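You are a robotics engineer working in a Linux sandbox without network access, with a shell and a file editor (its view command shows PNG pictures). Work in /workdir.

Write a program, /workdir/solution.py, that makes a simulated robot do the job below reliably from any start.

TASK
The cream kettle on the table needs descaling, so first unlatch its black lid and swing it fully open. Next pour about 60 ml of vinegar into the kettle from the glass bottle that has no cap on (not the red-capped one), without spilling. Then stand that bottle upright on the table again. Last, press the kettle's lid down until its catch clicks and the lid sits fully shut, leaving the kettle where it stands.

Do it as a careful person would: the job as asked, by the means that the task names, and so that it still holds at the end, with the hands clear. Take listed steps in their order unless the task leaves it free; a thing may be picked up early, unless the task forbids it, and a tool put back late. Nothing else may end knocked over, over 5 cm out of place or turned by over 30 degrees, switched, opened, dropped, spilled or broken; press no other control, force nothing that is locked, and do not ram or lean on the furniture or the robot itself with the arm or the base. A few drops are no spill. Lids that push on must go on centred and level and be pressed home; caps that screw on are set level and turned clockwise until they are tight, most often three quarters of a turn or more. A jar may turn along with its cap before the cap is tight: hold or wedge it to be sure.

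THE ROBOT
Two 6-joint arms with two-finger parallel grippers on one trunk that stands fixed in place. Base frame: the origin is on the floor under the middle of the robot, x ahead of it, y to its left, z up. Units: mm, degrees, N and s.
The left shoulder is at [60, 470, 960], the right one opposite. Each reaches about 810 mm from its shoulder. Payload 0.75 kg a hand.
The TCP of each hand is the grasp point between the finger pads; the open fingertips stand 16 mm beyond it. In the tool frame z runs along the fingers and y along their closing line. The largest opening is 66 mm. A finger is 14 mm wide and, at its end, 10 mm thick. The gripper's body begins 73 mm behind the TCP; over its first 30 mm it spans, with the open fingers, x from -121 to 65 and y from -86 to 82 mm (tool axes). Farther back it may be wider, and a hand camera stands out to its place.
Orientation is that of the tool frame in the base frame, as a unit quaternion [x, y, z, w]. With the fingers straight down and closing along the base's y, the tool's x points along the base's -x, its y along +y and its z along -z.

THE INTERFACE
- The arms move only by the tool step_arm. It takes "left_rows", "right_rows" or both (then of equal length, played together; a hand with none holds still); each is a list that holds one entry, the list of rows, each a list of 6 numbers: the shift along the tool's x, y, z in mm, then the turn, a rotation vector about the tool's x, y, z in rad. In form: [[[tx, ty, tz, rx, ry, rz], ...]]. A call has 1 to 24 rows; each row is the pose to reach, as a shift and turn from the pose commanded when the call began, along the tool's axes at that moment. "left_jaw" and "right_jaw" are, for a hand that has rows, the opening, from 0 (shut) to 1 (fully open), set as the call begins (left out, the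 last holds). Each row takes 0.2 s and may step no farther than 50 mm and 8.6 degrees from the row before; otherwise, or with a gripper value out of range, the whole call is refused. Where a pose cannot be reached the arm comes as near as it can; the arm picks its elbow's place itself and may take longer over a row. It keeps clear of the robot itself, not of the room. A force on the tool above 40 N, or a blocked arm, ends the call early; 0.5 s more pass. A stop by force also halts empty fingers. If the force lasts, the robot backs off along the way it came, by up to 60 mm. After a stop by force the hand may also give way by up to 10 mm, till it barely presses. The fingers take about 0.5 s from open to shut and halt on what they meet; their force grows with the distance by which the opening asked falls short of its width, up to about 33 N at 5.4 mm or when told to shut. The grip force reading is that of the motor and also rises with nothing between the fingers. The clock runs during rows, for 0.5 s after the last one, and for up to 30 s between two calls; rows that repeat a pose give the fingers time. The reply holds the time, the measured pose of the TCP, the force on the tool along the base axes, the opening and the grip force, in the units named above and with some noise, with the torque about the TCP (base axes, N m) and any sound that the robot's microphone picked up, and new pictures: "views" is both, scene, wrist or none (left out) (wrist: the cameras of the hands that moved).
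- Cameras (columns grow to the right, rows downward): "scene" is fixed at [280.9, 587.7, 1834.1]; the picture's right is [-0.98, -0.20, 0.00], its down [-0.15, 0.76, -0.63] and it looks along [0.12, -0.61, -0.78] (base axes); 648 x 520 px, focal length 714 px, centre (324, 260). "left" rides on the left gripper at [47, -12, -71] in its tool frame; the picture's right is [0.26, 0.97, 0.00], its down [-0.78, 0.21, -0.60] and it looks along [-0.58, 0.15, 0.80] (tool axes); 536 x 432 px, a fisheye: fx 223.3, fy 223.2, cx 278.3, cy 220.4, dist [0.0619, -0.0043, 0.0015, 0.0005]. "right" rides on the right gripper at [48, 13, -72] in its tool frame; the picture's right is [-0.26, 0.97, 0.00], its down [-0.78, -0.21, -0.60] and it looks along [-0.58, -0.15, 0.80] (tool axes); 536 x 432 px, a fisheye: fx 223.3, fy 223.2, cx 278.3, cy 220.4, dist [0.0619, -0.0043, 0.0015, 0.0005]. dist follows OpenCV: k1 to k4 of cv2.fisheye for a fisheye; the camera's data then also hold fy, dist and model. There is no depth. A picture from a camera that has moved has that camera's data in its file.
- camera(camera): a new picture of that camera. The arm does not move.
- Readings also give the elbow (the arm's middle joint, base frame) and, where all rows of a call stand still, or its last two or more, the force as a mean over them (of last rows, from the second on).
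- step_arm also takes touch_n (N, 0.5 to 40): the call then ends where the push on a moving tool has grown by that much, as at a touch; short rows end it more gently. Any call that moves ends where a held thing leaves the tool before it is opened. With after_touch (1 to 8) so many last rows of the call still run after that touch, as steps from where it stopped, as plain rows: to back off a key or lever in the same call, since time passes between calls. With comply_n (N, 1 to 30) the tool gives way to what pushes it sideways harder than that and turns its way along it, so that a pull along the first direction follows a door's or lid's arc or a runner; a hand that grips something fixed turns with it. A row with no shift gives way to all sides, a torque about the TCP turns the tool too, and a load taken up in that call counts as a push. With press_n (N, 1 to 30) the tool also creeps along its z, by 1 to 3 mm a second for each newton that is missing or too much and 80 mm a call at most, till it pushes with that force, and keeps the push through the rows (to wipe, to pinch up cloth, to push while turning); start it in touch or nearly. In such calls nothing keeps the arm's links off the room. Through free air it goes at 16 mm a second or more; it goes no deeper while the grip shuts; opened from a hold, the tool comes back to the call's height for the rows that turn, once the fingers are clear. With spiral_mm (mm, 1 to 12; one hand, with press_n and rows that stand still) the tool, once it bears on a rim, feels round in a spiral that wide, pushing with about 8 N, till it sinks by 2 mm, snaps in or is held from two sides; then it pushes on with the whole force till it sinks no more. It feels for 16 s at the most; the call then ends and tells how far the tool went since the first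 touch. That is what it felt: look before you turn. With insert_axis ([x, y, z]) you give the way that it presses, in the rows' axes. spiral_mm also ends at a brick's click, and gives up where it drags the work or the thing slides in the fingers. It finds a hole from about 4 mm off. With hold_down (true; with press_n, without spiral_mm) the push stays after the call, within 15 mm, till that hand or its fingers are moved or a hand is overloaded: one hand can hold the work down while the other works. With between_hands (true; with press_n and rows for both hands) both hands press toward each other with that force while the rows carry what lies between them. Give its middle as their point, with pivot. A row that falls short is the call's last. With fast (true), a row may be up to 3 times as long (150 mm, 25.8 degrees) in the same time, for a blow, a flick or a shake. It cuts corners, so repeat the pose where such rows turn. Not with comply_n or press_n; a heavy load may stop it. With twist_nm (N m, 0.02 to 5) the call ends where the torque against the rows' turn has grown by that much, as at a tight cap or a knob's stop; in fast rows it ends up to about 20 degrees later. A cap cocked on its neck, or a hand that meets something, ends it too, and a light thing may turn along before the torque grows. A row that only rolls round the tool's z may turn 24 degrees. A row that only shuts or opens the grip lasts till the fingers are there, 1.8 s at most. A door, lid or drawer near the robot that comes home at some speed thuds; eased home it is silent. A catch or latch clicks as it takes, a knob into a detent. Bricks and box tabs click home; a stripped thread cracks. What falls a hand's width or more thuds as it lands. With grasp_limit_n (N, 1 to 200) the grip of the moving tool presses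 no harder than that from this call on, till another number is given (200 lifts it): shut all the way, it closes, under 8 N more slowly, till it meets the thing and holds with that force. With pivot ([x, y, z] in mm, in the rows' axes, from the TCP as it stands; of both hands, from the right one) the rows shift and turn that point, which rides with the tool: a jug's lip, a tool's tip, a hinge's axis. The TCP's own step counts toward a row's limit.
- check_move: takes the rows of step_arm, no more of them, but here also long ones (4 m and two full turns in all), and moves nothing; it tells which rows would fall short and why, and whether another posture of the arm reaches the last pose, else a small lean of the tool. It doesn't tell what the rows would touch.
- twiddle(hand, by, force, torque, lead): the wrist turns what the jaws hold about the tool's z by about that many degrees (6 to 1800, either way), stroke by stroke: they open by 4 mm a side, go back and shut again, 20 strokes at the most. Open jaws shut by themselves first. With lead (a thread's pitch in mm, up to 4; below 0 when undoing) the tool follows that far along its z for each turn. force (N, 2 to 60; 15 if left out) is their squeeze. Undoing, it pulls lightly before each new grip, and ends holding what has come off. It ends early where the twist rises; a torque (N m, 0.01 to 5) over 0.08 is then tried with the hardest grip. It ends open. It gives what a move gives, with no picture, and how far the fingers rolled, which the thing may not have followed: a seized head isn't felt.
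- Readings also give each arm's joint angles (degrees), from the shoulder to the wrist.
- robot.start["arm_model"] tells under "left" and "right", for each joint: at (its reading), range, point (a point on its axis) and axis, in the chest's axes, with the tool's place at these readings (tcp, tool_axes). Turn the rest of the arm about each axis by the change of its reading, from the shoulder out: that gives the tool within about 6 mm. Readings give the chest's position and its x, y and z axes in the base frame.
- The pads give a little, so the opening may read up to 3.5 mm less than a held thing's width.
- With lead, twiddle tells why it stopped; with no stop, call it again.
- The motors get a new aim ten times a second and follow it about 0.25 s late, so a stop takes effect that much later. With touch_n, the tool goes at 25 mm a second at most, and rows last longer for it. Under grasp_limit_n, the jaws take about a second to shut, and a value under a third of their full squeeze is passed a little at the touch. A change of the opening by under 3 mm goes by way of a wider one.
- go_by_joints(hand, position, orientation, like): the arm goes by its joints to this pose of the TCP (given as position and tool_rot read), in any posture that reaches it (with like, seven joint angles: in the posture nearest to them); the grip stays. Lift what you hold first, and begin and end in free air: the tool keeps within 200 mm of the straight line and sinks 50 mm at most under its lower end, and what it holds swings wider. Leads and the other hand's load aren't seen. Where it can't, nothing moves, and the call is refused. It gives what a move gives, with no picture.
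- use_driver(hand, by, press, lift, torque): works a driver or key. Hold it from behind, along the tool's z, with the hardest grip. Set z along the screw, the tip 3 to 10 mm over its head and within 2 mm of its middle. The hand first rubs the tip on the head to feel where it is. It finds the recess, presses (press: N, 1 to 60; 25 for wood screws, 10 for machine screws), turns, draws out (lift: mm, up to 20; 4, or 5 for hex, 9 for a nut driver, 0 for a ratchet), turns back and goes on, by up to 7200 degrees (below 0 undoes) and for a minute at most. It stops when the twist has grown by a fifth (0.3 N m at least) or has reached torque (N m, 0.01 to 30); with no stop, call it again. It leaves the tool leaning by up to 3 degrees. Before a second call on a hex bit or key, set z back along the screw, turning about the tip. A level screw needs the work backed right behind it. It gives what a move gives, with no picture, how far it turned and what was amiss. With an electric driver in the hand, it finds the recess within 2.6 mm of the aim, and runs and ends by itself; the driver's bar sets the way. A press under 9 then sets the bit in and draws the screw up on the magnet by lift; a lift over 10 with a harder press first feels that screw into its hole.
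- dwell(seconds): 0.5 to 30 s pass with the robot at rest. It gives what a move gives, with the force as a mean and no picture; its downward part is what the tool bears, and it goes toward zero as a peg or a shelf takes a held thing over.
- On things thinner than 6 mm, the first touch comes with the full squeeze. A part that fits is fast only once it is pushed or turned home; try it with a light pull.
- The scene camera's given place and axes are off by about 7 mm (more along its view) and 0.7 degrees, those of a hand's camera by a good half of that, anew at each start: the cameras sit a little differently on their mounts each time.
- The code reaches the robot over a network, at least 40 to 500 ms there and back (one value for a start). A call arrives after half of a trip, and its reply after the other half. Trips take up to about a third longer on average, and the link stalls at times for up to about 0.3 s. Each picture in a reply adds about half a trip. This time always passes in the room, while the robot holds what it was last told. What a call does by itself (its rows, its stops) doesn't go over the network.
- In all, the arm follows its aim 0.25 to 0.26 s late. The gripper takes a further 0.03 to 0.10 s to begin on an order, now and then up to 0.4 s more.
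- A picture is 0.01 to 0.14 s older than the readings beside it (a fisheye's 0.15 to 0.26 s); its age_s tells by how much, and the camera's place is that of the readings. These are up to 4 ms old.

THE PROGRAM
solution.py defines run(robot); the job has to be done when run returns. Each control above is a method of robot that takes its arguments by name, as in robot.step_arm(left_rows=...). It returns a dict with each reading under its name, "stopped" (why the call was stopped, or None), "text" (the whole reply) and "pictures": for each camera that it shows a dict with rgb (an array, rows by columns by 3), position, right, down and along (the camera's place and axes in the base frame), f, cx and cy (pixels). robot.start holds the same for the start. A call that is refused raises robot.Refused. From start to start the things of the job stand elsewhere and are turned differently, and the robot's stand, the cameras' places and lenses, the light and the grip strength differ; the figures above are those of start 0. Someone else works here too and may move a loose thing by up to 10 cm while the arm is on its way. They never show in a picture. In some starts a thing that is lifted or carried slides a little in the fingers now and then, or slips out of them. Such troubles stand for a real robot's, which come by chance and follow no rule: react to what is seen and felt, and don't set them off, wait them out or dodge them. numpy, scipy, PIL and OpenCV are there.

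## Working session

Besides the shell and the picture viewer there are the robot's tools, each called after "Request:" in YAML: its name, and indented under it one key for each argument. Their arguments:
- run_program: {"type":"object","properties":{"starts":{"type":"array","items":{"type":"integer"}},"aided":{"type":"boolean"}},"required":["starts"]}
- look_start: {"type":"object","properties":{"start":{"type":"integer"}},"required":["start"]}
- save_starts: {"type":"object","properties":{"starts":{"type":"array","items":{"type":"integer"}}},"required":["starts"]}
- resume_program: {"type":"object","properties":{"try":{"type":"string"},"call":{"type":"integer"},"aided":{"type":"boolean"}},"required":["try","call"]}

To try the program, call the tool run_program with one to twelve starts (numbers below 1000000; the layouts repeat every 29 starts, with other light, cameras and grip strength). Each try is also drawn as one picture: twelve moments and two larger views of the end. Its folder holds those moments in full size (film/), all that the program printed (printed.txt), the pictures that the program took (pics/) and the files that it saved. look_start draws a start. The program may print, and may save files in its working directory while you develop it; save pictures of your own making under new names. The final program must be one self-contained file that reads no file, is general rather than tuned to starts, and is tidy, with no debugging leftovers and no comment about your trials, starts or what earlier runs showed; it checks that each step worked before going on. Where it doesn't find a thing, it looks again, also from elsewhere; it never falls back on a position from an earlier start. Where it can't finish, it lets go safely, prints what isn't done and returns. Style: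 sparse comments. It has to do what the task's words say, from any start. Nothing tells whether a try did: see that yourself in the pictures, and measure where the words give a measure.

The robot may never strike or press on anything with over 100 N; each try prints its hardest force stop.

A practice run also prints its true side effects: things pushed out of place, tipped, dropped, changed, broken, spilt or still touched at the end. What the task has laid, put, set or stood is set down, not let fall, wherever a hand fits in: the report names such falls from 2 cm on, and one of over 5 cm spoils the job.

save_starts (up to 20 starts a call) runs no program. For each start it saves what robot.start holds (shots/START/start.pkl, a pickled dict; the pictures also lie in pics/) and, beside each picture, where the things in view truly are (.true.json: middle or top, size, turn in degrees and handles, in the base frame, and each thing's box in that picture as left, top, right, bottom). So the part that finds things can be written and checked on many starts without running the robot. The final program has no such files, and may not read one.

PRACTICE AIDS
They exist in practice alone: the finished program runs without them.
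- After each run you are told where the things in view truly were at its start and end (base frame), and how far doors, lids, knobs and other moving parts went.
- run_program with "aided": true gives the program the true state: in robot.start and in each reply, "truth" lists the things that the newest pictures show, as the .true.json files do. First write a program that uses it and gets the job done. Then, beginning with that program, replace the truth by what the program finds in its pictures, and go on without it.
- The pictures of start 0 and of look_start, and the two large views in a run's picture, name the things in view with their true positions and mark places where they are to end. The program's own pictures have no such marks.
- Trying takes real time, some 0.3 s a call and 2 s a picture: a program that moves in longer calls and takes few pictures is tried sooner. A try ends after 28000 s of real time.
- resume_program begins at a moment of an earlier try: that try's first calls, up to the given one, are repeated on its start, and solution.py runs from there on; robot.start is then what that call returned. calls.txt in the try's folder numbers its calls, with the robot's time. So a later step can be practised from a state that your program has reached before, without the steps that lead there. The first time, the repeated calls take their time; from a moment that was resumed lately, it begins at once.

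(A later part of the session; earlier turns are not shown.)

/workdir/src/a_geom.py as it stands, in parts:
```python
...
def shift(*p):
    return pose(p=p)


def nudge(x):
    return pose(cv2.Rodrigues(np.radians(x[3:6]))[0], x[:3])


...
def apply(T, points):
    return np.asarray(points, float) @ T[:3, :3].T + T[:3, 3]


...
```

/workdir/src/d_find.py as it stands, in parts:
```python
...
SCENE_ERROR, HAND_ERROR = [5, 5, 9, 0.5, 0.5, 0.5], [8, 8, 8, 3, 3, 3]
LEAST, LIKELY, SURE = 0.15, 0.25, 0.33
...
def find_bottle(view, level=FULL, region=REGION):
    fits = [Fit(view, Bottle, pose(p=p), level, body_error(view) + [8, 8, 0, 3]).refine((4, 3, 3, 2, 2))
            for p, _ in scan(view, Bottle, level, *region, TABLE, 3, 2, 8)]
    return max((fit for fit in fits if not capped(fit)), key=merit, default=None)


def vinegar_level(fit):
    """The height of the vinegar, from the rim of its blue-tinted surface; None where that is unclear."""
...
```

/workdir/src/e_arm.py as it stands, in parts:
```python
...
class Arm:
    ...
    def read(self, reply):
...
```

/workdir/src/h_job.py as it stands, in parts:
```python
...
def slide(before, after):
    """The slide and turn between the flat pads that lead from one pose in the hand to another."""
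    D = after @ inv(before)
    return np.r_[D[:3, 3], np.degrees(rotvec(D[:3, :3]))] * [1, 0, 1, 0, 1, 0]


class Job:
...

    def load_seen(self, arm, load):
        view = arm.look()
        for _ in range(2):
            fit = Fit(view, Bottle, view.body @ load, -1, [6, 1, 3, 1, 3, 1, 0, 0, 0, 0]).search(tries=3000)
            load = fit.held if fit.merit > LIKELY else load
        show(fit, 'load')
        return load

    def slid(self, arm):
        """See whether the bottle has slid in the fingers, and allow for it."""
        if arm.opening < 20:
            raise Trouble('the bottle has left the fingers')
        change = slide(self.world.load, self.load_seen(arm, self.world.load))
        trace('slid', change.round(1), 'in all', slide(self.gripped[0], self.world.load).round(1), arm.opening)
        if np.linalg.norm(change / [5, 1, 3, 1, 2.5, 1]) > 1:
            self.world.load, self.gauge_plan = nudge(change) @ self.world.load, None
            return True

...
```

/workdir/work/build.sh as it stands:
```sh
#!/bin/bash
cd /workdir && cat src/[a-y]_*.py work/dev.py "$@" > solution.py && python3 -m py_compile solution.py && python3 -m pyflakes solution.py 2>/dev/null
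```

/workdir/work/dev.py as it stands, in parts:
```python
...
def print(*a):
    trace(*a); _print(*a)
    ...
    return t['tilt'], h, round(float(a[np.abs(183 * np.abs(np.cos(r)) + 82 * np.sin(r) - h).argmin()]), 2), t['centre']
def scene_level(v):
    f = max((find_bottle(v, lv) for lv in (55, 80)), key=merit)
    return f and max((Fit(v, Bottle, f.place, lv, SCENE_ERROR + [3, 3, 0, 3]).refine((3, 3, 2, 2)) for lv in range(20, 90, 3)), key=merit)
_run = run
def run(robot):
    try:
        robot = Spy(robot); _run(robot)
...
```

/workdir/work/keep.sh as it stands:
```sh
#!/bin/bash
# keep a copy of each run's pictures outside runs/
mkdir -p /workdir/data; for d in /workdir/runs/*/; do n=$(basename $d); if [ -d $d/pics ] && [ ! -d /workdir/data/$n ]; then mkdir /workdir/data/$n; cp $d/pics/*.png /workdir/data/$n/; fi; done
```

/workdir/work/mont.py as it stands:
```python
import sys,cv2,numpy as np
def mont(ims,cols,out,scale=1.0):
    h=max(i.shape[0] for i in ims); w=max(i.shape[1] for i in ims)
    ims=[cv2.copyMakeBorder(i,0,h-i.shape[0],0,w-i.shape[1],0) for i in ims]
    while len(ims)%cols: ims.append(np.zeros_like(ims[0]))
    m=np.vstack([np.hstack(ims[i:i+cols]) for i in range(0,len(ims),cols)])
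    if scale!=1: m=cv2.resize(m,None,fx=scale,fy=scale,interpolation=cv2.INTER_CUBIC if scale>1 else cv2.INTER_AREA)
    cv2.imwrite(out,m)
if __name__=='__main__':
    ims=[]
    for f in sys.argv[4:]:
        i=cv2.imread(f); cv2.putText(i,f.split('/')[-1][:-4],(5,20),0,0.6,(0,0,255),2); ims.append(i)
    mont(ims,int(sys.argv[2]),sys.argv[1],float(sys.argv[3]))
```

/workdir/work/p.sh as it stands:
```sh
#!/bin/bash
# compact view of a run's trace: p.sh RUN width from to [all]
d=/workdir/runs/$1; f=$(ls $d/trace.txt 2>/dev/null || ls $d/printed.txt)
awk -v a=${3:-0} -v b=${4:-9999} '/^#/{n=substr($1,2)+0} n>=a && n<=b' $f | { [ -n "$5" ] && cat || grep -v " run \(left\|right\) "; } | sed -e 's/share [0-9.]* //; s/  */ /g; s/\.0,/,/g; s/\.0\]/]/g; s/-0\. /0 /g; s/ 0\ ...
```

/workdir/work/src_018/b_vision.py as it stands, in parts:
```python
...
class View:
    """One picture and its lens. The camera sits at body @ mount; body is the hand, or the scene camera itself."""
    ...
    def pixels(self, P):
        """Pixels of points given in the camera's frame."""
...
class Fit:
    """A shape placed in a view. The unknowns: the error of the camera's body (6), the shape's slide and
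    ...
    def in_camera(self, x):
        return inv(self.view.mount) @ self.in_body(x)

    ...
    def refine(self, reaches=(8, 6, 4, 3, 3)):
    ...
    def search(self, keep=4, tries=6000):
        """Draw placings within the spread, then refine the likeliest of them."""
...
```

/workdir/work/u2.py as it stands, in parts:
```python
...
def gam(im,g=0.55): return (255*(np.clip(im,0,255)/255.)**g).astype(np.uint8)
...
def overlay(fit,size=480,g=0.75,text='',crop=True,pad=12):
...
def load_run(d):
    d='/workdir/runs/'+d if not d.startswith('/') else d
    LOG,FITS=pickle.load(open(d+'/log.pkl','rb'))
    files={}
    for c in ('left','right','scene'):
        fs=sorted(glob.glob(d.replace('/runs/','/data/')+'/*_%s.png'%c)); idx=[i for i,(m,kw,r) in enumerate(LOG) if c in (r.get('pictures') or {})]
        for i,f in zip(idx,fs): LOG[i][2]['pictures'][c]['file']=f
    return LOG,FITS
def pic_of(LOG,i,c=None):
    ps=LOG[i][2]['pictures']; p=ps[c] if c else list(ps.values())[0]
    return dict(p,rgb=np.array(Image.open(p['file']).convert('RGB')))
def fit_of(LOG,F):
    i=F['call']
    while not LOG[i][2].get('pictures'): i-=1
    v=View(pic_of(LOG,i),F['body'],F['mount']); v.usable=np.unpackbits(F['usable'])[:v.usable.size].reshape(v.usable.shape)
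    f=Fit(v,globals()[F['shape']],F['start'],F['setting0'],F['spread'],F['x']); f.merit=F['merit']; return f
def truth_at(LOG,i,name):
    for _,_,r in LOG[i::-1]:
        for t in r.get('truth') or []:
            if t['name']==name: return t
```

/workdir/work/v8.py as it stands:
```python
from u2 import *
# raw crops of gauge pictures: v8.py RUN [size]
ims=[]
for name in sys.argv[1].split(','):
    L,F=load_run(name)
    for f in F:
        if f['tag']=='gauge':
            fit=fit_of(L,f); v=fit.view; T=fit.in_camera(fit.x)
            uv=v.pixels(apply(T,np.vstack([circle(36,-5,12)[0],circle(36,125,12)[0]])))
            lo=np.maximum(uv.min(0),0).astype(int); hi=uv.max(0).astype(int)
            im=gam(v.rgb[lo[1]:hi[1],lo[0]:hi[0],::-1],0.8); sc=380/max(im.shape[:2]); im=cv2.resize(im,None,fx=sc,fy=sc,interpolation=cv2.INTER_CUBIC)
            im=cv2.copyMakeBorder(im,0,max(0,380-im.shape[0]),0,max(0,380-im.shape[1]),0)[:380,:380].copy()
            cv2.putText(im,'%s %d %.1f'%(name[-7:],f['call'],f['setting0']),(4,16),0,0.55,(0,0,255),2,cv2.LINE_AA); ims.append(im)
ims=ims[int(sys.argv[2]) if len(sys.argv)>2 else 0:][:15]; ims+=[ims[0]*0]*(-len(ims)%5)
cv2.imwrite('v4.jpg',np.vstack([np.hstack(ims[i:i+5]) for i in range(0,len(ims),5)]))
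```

```bash
cd /workdir; work/keep.sh; work/p.sh 022_start13 220 15 60 all | cut -c1-230; cd work; python3 v8.py 022_start13
```

```text
#15 52s run right 1 at [ 454.9 -235.8 895.2] err [ 0.6 -0.3 -0.1] q [ 29. 21. 140. -5. -59. 2.] trim [ 0.2 0.5 -0.2 0 -0.5 0.5] F [-6.3 -5.5 7.9] open 66.0
#17 54s FIT load Bottle merit 0.37 support 28 x [ 1.1 0 0.1 0 -0.1 0 0 0 0 0 ] setting -1.0 lid -0.0 [414, 76, 918] -94.0 0 [442, -220, 912] 0
#18 59s run right 9 at [ 453.8 -233.4 957.8] err [-1.4 1.9 -7.6] q [ 29. 8. 139. -7. -45. 4.] trim [ 0.1 -0.6 -0.2 0.3 -0.6 0.4] F [ -0.6 -0.1 -16.5] open 57.1
#19 59s FIT load Bottle merit 0.40 support 31 x [ 0.3 -0.1 0.3 0 -0.4 -0.1 0 0 0 0 ] setting -1.0 lid -0.0 [414, 76, 918] -94.0 0 [441, -219, 975] 1
#19 59s slid [-2.4 0 -0.6 0 0.5 0 ] in all [0 0 0 0 0 0.] 57.1
#20 66s run right 13 at [ 398.6 -141.9 1052.2] err [-3.5 1. -2.5] q [ 25. 2. 121. -78. -50. 57.] trim [ 0.1 -0.6 -0.3 0.5 -0.4 0.2] F [ 0 1.5 -12.7] open 57.1
#21 66s FIT load Bottle merit 0.50 support 39 x [-0.2 0 0 0 0 0 0 0 0 0 ] setting -1.0 lid -0.0 [414, 76, 918] -94.0 0 [388, -137, 1063] 3
#21 66s slid [ 0.9 0 0.5 0 0.5 0 ] in all [0 0 0 0 0 0.] 57.1
#23 78s run left 20 at [ 359.7 -47.5 1154. ] err [-0.1 1.2 1.2] q [-56. 27. 43. -14. 71. 121.] trim [ 0.1 0.2 -0.1 -0.4 0 0 ] F [-11.3 18.7 -9.8] open 65.9
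#24 78s level steps 0.665 0.052 0.92
#24 78s FIT gauge Bottle merit 0.61 support 48 x [ -8.5 -15.8 8. 2.6 2.3 0 0 0 0 0 ] setting 79.3 lid -0.0 [414, 76, 918] -94.0 0 [388, -137, 1067] 3
#24 78s level steps 0.665 0.052 0.92
#24 78s GAUGED 79.3 mm, 0.0 ml after tilt None
#26 90s run left 20 at [ 301.3 469.4 1158. ] err [ 0.8 -0.9 -0.2] q [ 0 -19. 91. 0 109. 0.] trim [ 0.1 0.1 -0.1 -0.2 0.1 -0.1] F [11.9 -0.9 8.4] open 65.9
#28 101s run right 32 at [415.2 -17.9 980.9] err [ 5. -10.6 1.2] q [ 70. 32. 89. 88. -63. -60.] trim [ 0.4 -0.3 -0.6 -0.2 -0.1 0.3] F [ -6.2 -22.6 0.2] open 56.8
#29 106s run right 16 at [412.9 -38.4 960.3] err [-1. 3.2 0.5] q [ 66. 30. 108. 58. -61. 46.] trim [ 0.4 -0.3 -0.4 -0.2 -0.3 0.4] F [1. 3. 1.7] open 56.8
#30 110s run right 16 at [412.7 -40. 961.6] err [-1.1 1.6 1.8] q [ 66. 31. 108. 56. -64. 55.] trim [ 0.3 -0.3 -0.4 0 -0.2 0.4] F [-0.4 2.2 2.9] open 56.8
#32 121s run right 18 at [410. -7.3 979.8] err [-0.2 0 0.1] q [ 71. 33. 89. 87. -63. -60.] trim [ 0.3 -0.3 -0.3 -0.1 -0.1 0.4] F [ -4.5 -17.1 -0.3] open 56.8
#34 130s run right 27 at [ 400. -139.8 1050.7] err [-2.1 3.1 -4. ] q [ 26. 2. 121. -78. -50. 58.] trim [ 0 -0.5 -0.1 0.4 -0.3 0.1] F [12.2 7.5 -7.5] open 56.4
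#35 130s FIT load Bottle merit 0.24 support 24 x [ -5.7 -1.6 -8.1 -0.2 -13.7 1.5 0 0 0 0 ] setting -1.0 lid -0.0 [359, 182, 918] -136.0 0 [390, -129, 1060] 22
#35 130s slid [0 0 0 0 0 0.] in all [0 0 0 0 0 0.] 56.4
#37 142s run left 20 at [ 360.1 -47.9 1153.1] err [0.3 0.8 0.3] q [-55. 27. 42. -14. 71. 121.] trim [ 0.1 0.1 0 -0.5 -0.1 0 ] F [-11.4 17.7 -9.6] open 65.9
#38 142s level steps 0.379 0.369 0.0
#38 142s FIT gauge Bottle merit 0.38 support 31 x [ 3.6 -7.9 19.5 6.1 -3.4 0 0 0 0 0 ] setting -1.0 lid -0.0 [359, 182, 918] -136.0 0 [389, -130, 1061] 22
#38 142s level steps 0.379 0.369 0.0
#38 142s doubted None
#39 142s FIT load Bottle merit 0.24 support 24 x [ -7.7 -1.1 -6.7 -0.2 -14.4 1.7 0 0 0 0 ] setting -1.0 lid -0.0 [359, 182, 918] -136.0 0 [388, -130, 1062] 22
#39 142s slid [0 0 0 0 0 0.] in all [0 0 0 0 0 0.] 56.4
#41 160s run left 24 at [ 438.8 -35.1 1138. ] err [-1.4 -0.8 3.2] q [-39. 39. 36. -54. 73. -32.] trim [ 0.3 0.2 0.2 -0.8 0 0.2] F [-0.3 0.2 5.8] open 65.9
#42 160s level steps 0.753 0.445 0.0
#42 160s FIT gauge Bottle merit 0.38 support 31 x [23.1 -3.8 2.1 3.1 4.7 0 0 0 0 0 ] setting 24.2 lid -0.0 [359, 182, 918] -136.0 0 [388, -130, 1063] 22
#42 160s level steps 0.753 0.445 0.0
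#42 160s doubted 24.229229301170935
#43 160s FIT load Bottle merit 0.23 support 23 x [ -7. -0.9 -6.8 -0.2 -13.8 1.3 0 0 0 0 ] setting -1.0 lid -0.0 [359, 182, 918] -136.0 0 [388, -130, 1064] 22
#43 160s slid [0 0 0 0 0 0.] in all [0 0 0 0 0 0.] 56.4
#45 177s run left 24 at [ 361.4 -49.6 1148.7] err [ 1.6 -0.9 -4.1] q [-55. 28. 42. -15. 71. 121.] trim [ 0.2 -0.1 0.4 -0.8 -0.2 0.2] F [ 4.8 -4.7 8.5] open 65.9
#46 177s level steps 0.781 0.105 0.0
#46 177s FIT gauge Bottle merit 0.44 support 35 x [16.8 -2.1 -6.5 2. 6.2 0 0 0 0 0 ] setting 24.0 lid -0.0 [359, 182, 918] -136.0 0 [387, -131, 1065] 22
#46 177s level steps 0.781 0.105 0.0
#46 177s GAUGED 24.0 mm, 125.8 ml after tilt None
#48 189s run left 20 at [ 300.2 469.2 1155.2] err [-0.3 -1.1 -3. ] q [ 1. -20. 92. -1. 108. 1.] trim [ 0 0 0.1 -0.4 0 0 ] F [12.1 -0.7 6.8] open 65.9
#49 189s FIT load Bottle merit 0.17 support 19 x [ -7. -1. -7.1 -0.2 -13.9 1.2 0 0 0 0 ] setting -1.0 lid -0.0 [359, 182, 918] -136.0 0 [387, -131, 1066] 22
#49 189s slid [0 0 0 0 0 0.] in all [0 0 0 0 0 0.] 56.4
#50 195s run right 13 at [ 456.5 -238. 957.1] err [ 1.3 -2.7 1.7] q [ 28. 8. 139. -7. -46. 3.] trim [ 0.2 -0.3 -0.1 0.5 -0.6 0.2] F [ 2.9 -0.1 4.2] open 55.6
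#51 195s FIT load Bottle merit 0.23 support 23 x [ -0.3 -0.3 -4.8 0 -14.9 -0.6 0 0 0 0 ] setting -1.0 lid -0.0 [359, 182, 918] -136.0 0 [448, -220, 972] 19
#51 195s slid [0 0 0 0 0 0.] in all [0 0 0 0 0 0.] 55.6
#52 198s run right 3 at [ 455.8 -236. 929.2] err [ 0.6 -0.7 1.8] q [ 29. 14. 140. -5. -53. 2.] trim [ 0.2 -0.1 -0.1 0.2 -0.6 0.3] F [4.5 0.1 5.1] open 55.6
#53 201s run right 4 at [ 454.6 -234.6 915.7] err [-0.6 0.7 0.3] q [ 29. 17. 140. -5. -56. 2.] trim [ 0.1 -0.1 -0.2 0.1 -0.5 0.5] F [-0.2 1.7 5.3] open 55.6
#54 202s run right 1 at [ 454.5 -234.9 912.5] err [-0.7 0.4 0.1] q [ 29. 18. 140. -6. -57. 2.] trim [ 0.1 -0.1 -0.2 0.1 -0.5 0.5] F [-2. -0.3 5.3] open 55.6
#55 203s run right 1 at [ 455.2 -236.3 909.6] err [ 0 -1. 0.2] q [ 29. 18. 140. -6. -57. 2.] trim [ 0.1 -0.1 -0.2 0.1 -0.5 0.5] F [-1.6 -1.2 5.8] open 55.6
#56 205s run right 1 at [ 455.1 -236.3 906.9] err [-0.1 -1. 0.5] q [ 29. 19. 140. -5. -58. 2.] trim [ 0.1 -0.1 -0.2 0.1 -0.5 0.5] F [-4.1 -4.9 6. ] open 55.6
#57 206s run right 1 at [ 455.2 -236.2 904. ] err [ 0 -0.9 0.6] q [ 29. 19. 140. -5. -58. 2.] trim [ 0.1 -0.1 -0.2 0.1 -0.5 0.5] F [-7.5 -5.1 6.2] open 55.6
#58 208s run right 1 at [ 455.5 -236. 901.4] err [ 0.3 -0.7 1. ] q [ 29. 20. 140. -5. -59. 2.] trim [ 0.1 -0.1 -0.2 0.1 -0.5 0.5] F [-7.2 -5.7 6.2] open 55.6
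#59 209s run right 1 at [ 456. -235.9 898.9] err [ 0.8 -0.6 1.5] q [ 29. 21. 139. -5. -60. 2.] trim [ 0.1 -0.1 -0.2 0.1 -0.5 0.5] F [-6.9 -5.5 5.4] open 55.6
#60 210s run right 1 at [ 457. -235.3 899. ] err [1.8 0 4.6] q [ 29. 21. 139. -5. -60. 2.] trim [ 0.1 -0.1 -0.2 0.1 -0.5 0.5] F [-7.6 -5.8 8.9] open 55.6
```

View /workdir/work/v4.jpg

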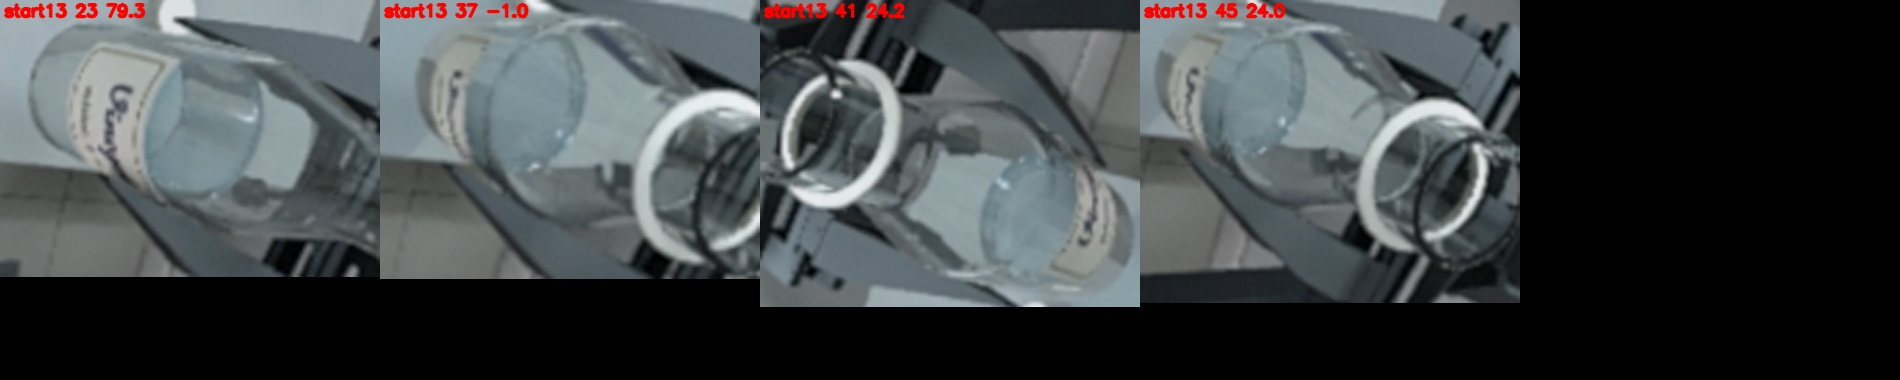

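View /workdir/runs/022_start13/film.png

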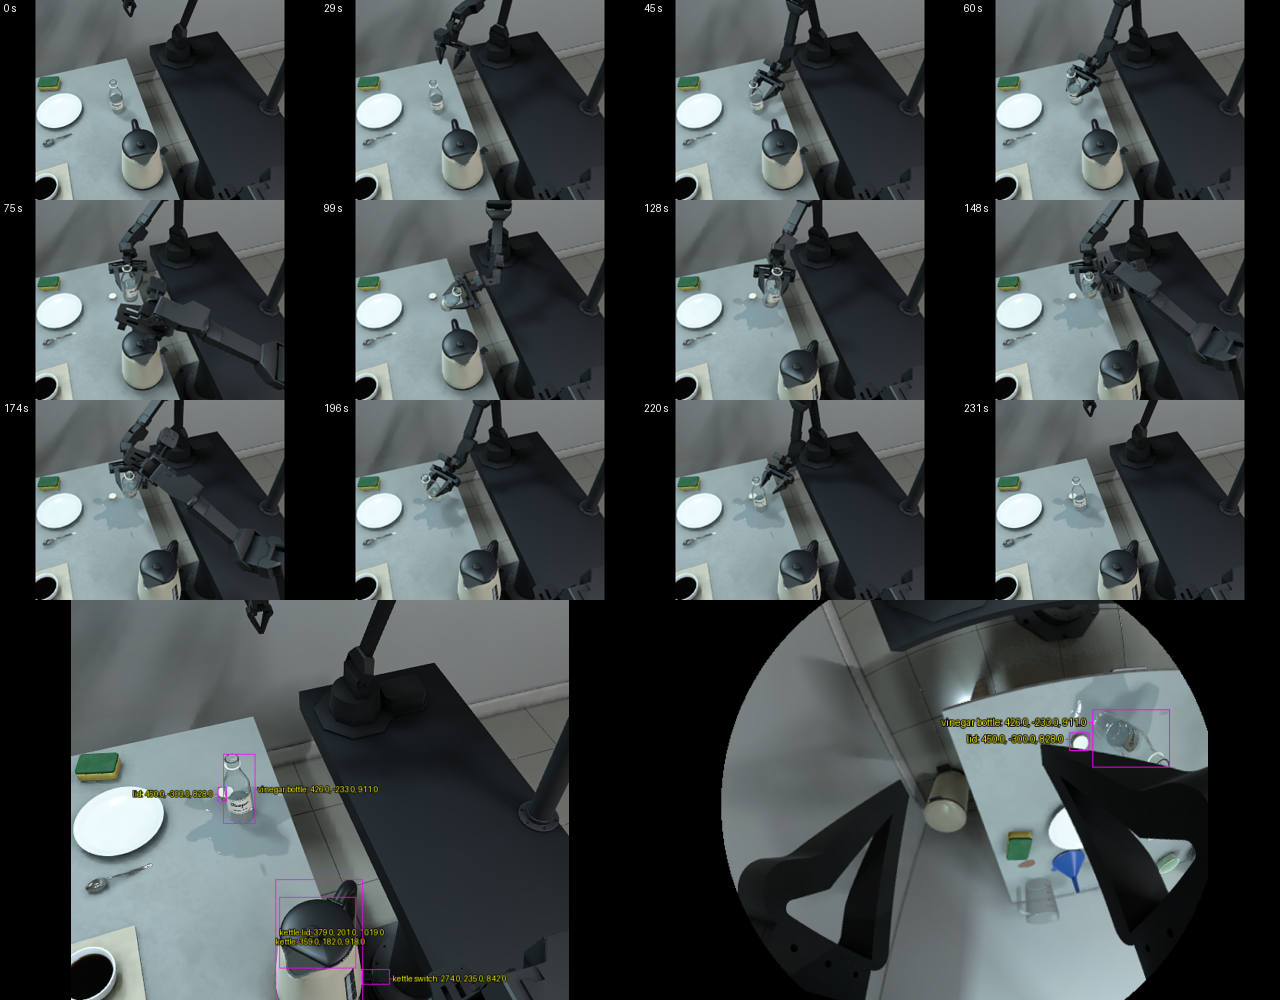

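```bash
cd /workdir; work/p.sh 022_start13 220 60 99 | cut -c1-230; cd work; cat > t_cal.py <<'EOF'
from u2 import *
ims=[]
for name in sys.argv[1:]:
    L,F=load_run(name)
    for i in (0,len(L)-1):
        v=View(pic_of(L,i,'scene')); t=truth_at(L,i,'vinegar bottle'); P=shift(*t['centre'][:2],820)
        f=Fit(v,Bottle,P,-1,SCENE_ERROR+[3,3,0,0]).search()
        T=f.in_camera(f.x); levels=np.arange(10,100,0.5); rgb=cv2.GaussianBlur(v.rgb,(0,0),0.6)+12
        lv=vinegar_level(f); f.setting0=lv or 50
        g=max((Fit(v,Bottle,f.place,l,SCENE_ERROR+[3,3,0,3]).refine((3,3,2,2)) for l in range(20,90,3)),key=merit)
        print(name,i,round(f.merit,2),lv,round(g.setting,1)); ims.append(overlay(f,450)); 
        uv=v.pixels(apply(T,[[0,0,90]]))[0].astype(int); ims.append(cv2.resize(gam(v.rgb[uv[1]-55:uv[1]+55,uv[0]-35:uv[0]+35,::-1],.8),(286,450),interpolation=cv2.INTER_CUBIC))
cv2.imwrite('v4.jpg',np.hstack([cv2.copyMakeBorder(i,0,450-i.shape[0],0,0,0) for i in ims]))
EOF
python3 t_cal.py 022_start13 021_start13
```

```text
#61 212s set down -4 [2.1 0.3 3.6] [-7.1 -6.1 11. ] {'name': 'vinegar bottle', 'centre': [448, -216, 914], 'size': [58, 58, 183], 'yaw': 171, 'tilt': 17, 'foot_top_z': [814, 1013]}
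#66 219s FIT track Bottle merit 0.40 support 48 x [ 3.1 4.1 4.6 -0.6 3.6 -0.9 0 0 0 0 ] setting 24.0 lid -0.0 [359, 182, 918] -136.0 0 [426, -233, 911] 0
#68 230s gauged 125.80568586037386
#69 230s FIT final Bottle merit 0.67 support 76 x [ 0.1 0.6 1.7 0 -0.1 0.1 0 -0.1 0 -0.7] setting 82.3 lid -0.0 [359, 182, 918] -136.0 0 [426, -233, 911] 0
#69 230s FINAL scene level 82.3 (0.67) from 80.4: -4 ml
    level steps 0.364 0.06 1.0
022_start13 0 0.75 79.3903665673721 79.2
    level steps 0.234 0.086 1.0
022_start13 68 0.77 None 66.5
    level steps 0.364 0.06 1.0
021_start13 0 0.75 79.3903665673721 79.2
    level steps 0.362 0.097 1.0
021_start13 205 0.73 55.33947974932848 41.5
```

View /workdir/work/v4.jpg

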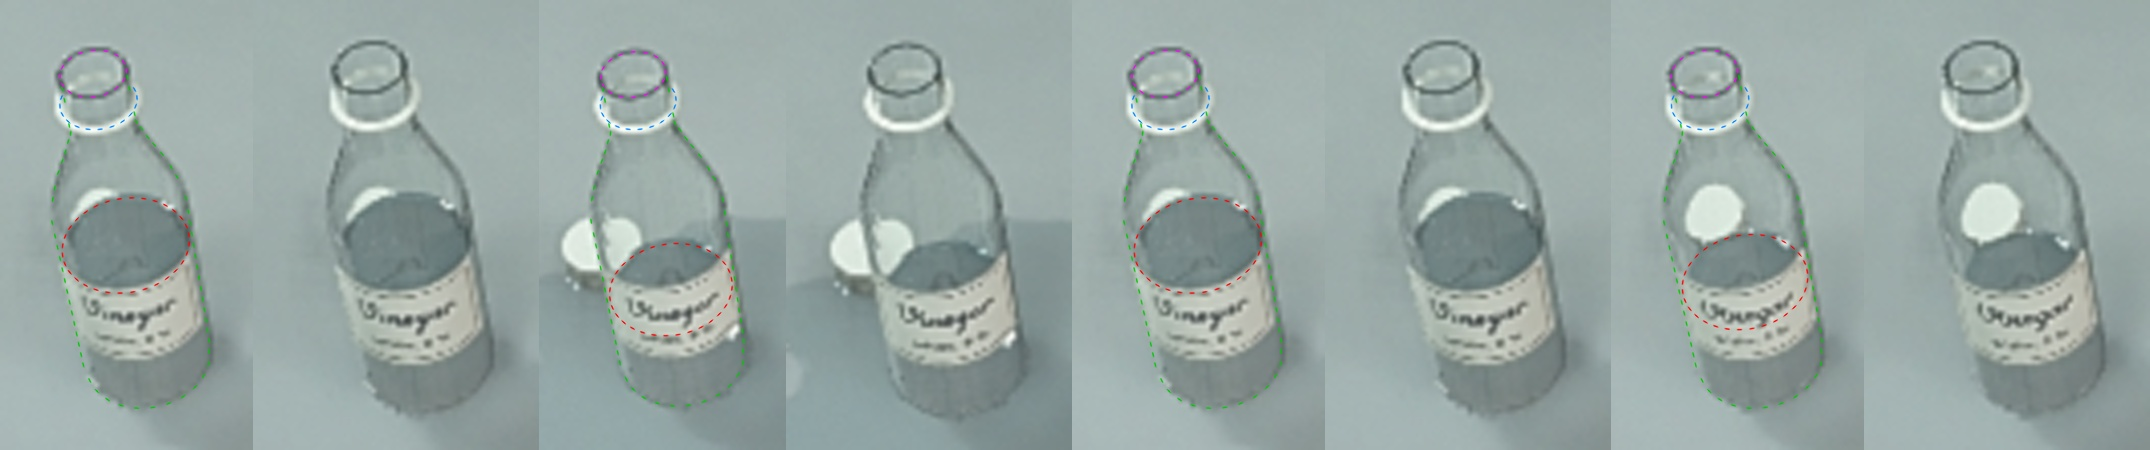

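```bash
cd /workdir; python3 - <<'EOF'
p='src/h_job.py'; s=open(p).read()
a=s.index("    def load_seen(self, arm, load):"); b=s.index("    def slid(self")
s=s[:a]+'''    def load_seen(self, arm, load):
        """The bottle's pose in the hand, as that hand's own camera sees it."""
        view = arm.look()

        def fitted(held):
            return Fit(view, Bottle, view.body @ held, -1, [6, 1, 3, 1, 3, 1, 0, 0, 0, 0]).search(tries=3000)

        fit = fitted(load)
        if fit.merit < SURE:
            fit = max(fit, *(fitted(nudge([mm, 0, 0, 0, deg, 0]) @ load) for mm in (-16, 0, 16) for deg in (-24, -12, 0, 12, 24)),
                      key=merit)
        fit = fitted(fit.held)
        show(fit, 'load')
        return fit.held if fit.merit > LIKELY else load

'''+s[b:]
open(p,'w').write(s)
p='work/dev.py'; s=open(p).read()
a=s.index("def scene_level(v):"); b=s.index("_run = run")
s=s[:a]+'''def scene_level(v):
    f = max((find_bottle(v, lv) for lv in (55, 80)), key=merit)
    if f:
        f = Fit(v, Bottle, f.place, -1, SCENE_ERROR + [3, 3, 0, 0]).search(); f.setting0 = vinegar_level(f) or -1
    return f
'''+s[b:]
open(p,'w').write(s)
EOF
cd work; cat > t_ls.py <<'EOF'
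from u2 import *
L,F=load_run('022_start13')
class A:
    def look(s): return s.v
a=A()
def show(fit,t): print('  merit',round(fit.merit,2))
loads=[f for f in F if f['tag']=='load']; f0=fit_of(L,loads[2]); load=f0.held
for f in loads[1:]:
    fit=fit_of(L,f); a.v=fit.view; t0=time.time(); new=Job.load_seen(None,a,load); print(f['call'],slide(load,new).round(1),round(time.time()-t0,1))
EOF
python3 t_ls.py; grep -h "FIT load" ../runs/0{18,21}*/trace.txt | awk '{print $7}' | sort | uniq -c | head -12 | tr '\n' ' '
```

```text
18 [-3.9  0.  -1.2  0.  -0.  -0. ] 0.9
20 [-0.2  0.   0.   0.   0.   0. ] 1.0
34 [-10.    0.    5.1   0.   18.6  -0. ] 6.6
38 [-10.5   0.    1.9   0.   20.7  -0. ] 7.3
42 [-10.    0.    5.    0.   18.6  -0. ] 6.8
48 [-10.    0.    4.9   0.   18.7  -0. ] 5.8
50 [-18.9  -0.    6.    0.   27.1   0. ] 5.9
      1 0.42       1 0.44       1 0.45       2 0.46       4 0.47       4 0.48       9 0.49       9 0.50       5 0.51      13 0.52       7 0.53       6 0.54 
```

```bash
cd /workdir; ls; ls work; wc -l src/*; cat work/build.sh work/keep.sh work/s.sh; cat work/dev.py
```

```text
__pycache__
data
pics
runs
shots
solution.py
src
src_old
start0
work
b0.png
b1.png
base.py
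build.sh
bundle.py
cal_f.py
cal_f2.py
cal_f3.py
cal_f4.py
cal_k.py
dev.py
diag_pour.py
e1.py
e2.py
e3.py
e4.py
e5.py
e6.py
edge.py
fing.pkl
g1.py
g2.py
g3.py
g_l.py
g_set.py
g_t.py
g_u.py
g_v.py
gauges.pkl
k0.png
k1.png
k1.py
k2.py
k3.jpg
k3.py
k4.py
k5.py
k6.py
k7.py
keep.sh
kin.py
kmodel.py
kp.pkl
m0.png
m1.png
m2.png
m3.png
m4.png
m5.png
mont.py
o1.txt
o2.txt
p.sh
plot.py
s.sh
solid.py
solution_018.py
src_017
src_018
summ.py
t1.py
t2.py
t3.py
t4.py
t5.py
t6.py
t7.py
t_aim.py
t_cal.py
t_hand.py
t_lay.py
t_lens.py
t_lid.py
t_lidw.py
t_ls.py
t_plan.py
t_plan2.py
t_pour.py
t_pour2.py
t_pw.py
t_q.py
t_q2.py
t_q3.py
t_slid.py
u2.py
util.py
v.png
v1.jpg
v1.py
v2.jpg
v2.png
v2.py
v3.jpg
v3.py
v4.jpg
v4.py
v5.py
v6.py
v7.py
v8.py
view.py
x_fixed.py
x_speed.py
x_spill.py
  175 src/a_geom.py
  247 src/b_vision.py
  161 src/c_shapes.py
   60 src/d_find.py
  117 src/e_arm.py
  100 src/f_world.py
  245 src/g_plan.py
  540 src/h_job.py
 1645 total
#!/bin/bash
cd /workdir && cat src/[a-y]_*.py work/dev.py "$@" > solution.py && python3 -m py_compile solution.py && python3 -m pyflakes solution.py 2>/dev/null
#!/bin/bash
# keep a copy of each run's pictures outside runs/
mkdir -p /workdir/data; for d in /workdir/runs/*/; do n=$(basename $d); if [ -d $d/pics ] && [ ! -d /workdir/data/$n ]; then mkdir /workdir/data/$n; cp $d/pics/*.png /workdir/data/$n/; fi; done
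#!/bin/bash
# one-screen summary per try of a run
for d in $(ls -d /workdir/runs/$1_start* | sort -t t -k3 -n); do echo "== $(basename $d)"
grep -E "Trouble|STOPPED|Traceback|Error|Not done|FINAL" $(ls $d/trace.txt 2>/dev/null || ls $d/printed.txt) | cut -c1-150
grep -E "lid plan|pour plan" $(ls $d/trace.txt 2>/dev/null || ls $d/printed.txt) | sed -e 's/^#[0-9]* [0-9]*s //; s/\([0-9]\.[0-9]\)[0-9]*/\1/g; s/  */ /g' | tr '\n' ';'; echo
grep -E "GAUGED|POURING" $(ls $d/trace.txt 2>/dev/null || ls $d/printed.txt) | sed -e 's/.*GAUGED \([0-9.]*\) mm, \([-0-9.]*\) ml.*/[\1mm \2ml]/; s/.*POURING [0-9.]* read \([0-9.]*\) true ([0-9]*, [0-9.]*, \([0-9.]*\),.*/\1(\2)/; s/.*POURING \([0-9.]*\) .*/\1/' | tr '\n' ' '; echo
done


import pickle, time
np.set_printoptions(suppress=True, linewidth=220)
LOG, SHOTS, CLOCK, FITS = [], [], [0], []
def trace(*a, quiet=False):
    quiet or _print('#%d %ds' % (len(LOG), CLOCK[0]), *a, file=_trace, flush=True)
_print, _trace = print, open('trace.txt', 'w')
def print(*a):
    trace(*a); _print(*a)
def truth(name):
    for _, _, r in LOG[::-1]:
        for t in r.get('truth') or []:
            if t['name'] == name:
                return t
    return {}
COL=[(0,0,255),(0,200,0),(255,0,255),(255,128,0)]
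def show(fit, text='', level=None):
    if not fit: return
    if level: fit=copy.copy(fit); fit.setting0=level
    v=fit.view; E=moved(fit.in_camera(fit.x),fit.outline()); uv,n=v.project(E); ok=v.shows(uv)
    im=(255*(v.rgb[:,:,::-1]/255.)**.75).astype(np.uint8); lo=np.array([0,0]); uv,n,E=uv[ok],n[ok],E[ok]
    if len(uv):
        lo=np.maximum(uv.min(0)-15,0).astype(int); hi=np.minimum(uv.max(0)+15,im.shape[1::-1]).astype(int); im=im[lo[1]:hi[1],lo[0]:hi[0]]
    sc=400/max(im.shape[:2]); im=cv2.resize(im,None,fx=sc,fy=sc,interpolation=cv2.INTER_CUBIC)
    for p,m,k in zip((uv-lo+.5)*sc-.5,n,E[:,KIND]):
        t=np.array([-m[1],m[0]])*2.2
        cv2.line(im,tuple(((p-t)*16).astype(int)),tuple(((p+t)*16).astype(int)),COL[int(k)],1,cv2.LINE_AA,4)
    im=cv2.copyMakeBorder(im,0,max(0,400-im.shape[0]),0,max(0,400-im.shape[1]),0)[:400,:400].copy()
    cv2.putText(im,'%d %s %.2f %.1f'%(len(LOG),text,fit.merit,fit.setting),(4,18),0,0.6,(0,0,255),2,cv2.LINE_AA)
    SHOTS.append(im); FITS.append(dict(call=len(LOG)-1, tag=text, shape=fit.shape.__name__, body=v.body, mount=v.mount, start=fit.start, setting0=fit.setting0, spread=fit.spread, x=fit.x, merit=fit.merit, usable=np.packbits(v.usable), fisheye=v.dist is not None))
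    trace('FIT', text, fit.shape.__name__, 'merit %.2f share %.2f support %.0f' % (fit.merit, fit.share, fit.support), 'x', fit.x.round(1), 'setting %.1f' % fit.setting, 'lid', truth('kettle lid').get('now'), truth('kettle').get('centre'), truth('kettle').get('yaw'), truth('kettle').get('tilt'), truth('vinegar bottle').get('centre'), truth('vinegar bottle').get('tilt'))
class Spy:
    def __init__(self, robot):
        self.robot, self.start, self.Refused = robot, robot.start, robot.Refused
        LOG.append(('start', {}, robot.start))
    def __getattr__(self, name):
        def call(**kw):
            r = getattr(self.robot, name)(**kw)
            LOG.append((name, kw, r)); CLOCK[0] = r.get('clock', CLOCK[0])
            if 'heard' in r['text']: trace('HEARD', [l for l in r['text'].split('\n') if 'heard' in l])
            return r
        return call
def true_tilt():
    t = truth('vinegar bottle')
    if not t: return None
    h = t['foot_top_z'][1] - t['foot_top_z'][0]
    a = np.arange(t['tilt'] - 0.5, t['tilt'] + 0.51, 0.05); r = np.radians(a)
    return t['tilt'], h, round(float(a[np.abs(183 * np.abs(np.cos(r)) + 82 * np.sin(r) - h).argmin()]), 2), t['centre']
def scene_level(v):
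    f = max((find_bottle(v, lv) for lv in (55, 80)), key=merit)
    if f:
        f = Fit(v, Bottle, f.place, -1, SCENE_ERROR + [3, 3, 0, 0]).search(); f.setting0 = vinegar_level(f) or -1
    return f
_run = run
def run(robot):
    try:
        robot = Spy(robot); _run(robot)
        v = View(robot.camera(camera='scene')['pictures']['scene']); f = scene_level(v); f0 = scene_level(View(robot.start['pictures']['scene'])); show(f, 'final'); f and trace('FINAL scene level %.1f (%.2f) from %.1f: %.0f ml' % (f.setting, f.merit, f0.setting, (f0.setting - f.setting) * ML_PER_MM))
    finally:
        slim = lambda r: dict(r, pictures={c: dict(p, rgb=None) for c, p in (r.get('pictures') or {}).items()})
        pickle.dump(([(m, kw, slim(r)) for m, kw, r in LOG], FITS), open('log.pkl', 'wb'))
        for k in range(0, len(SHOTS), 20):
            ims = SHOTS[k:k + 20]; ims += [ims[0] * 0] * (-len(ims) % 5)
            cv2.imwrite('fits%d.jpg' % (k // 20), np.vstack([np.hstack(ims[i:i + 5]) for i in range(0, len(ims), 5)]))
```

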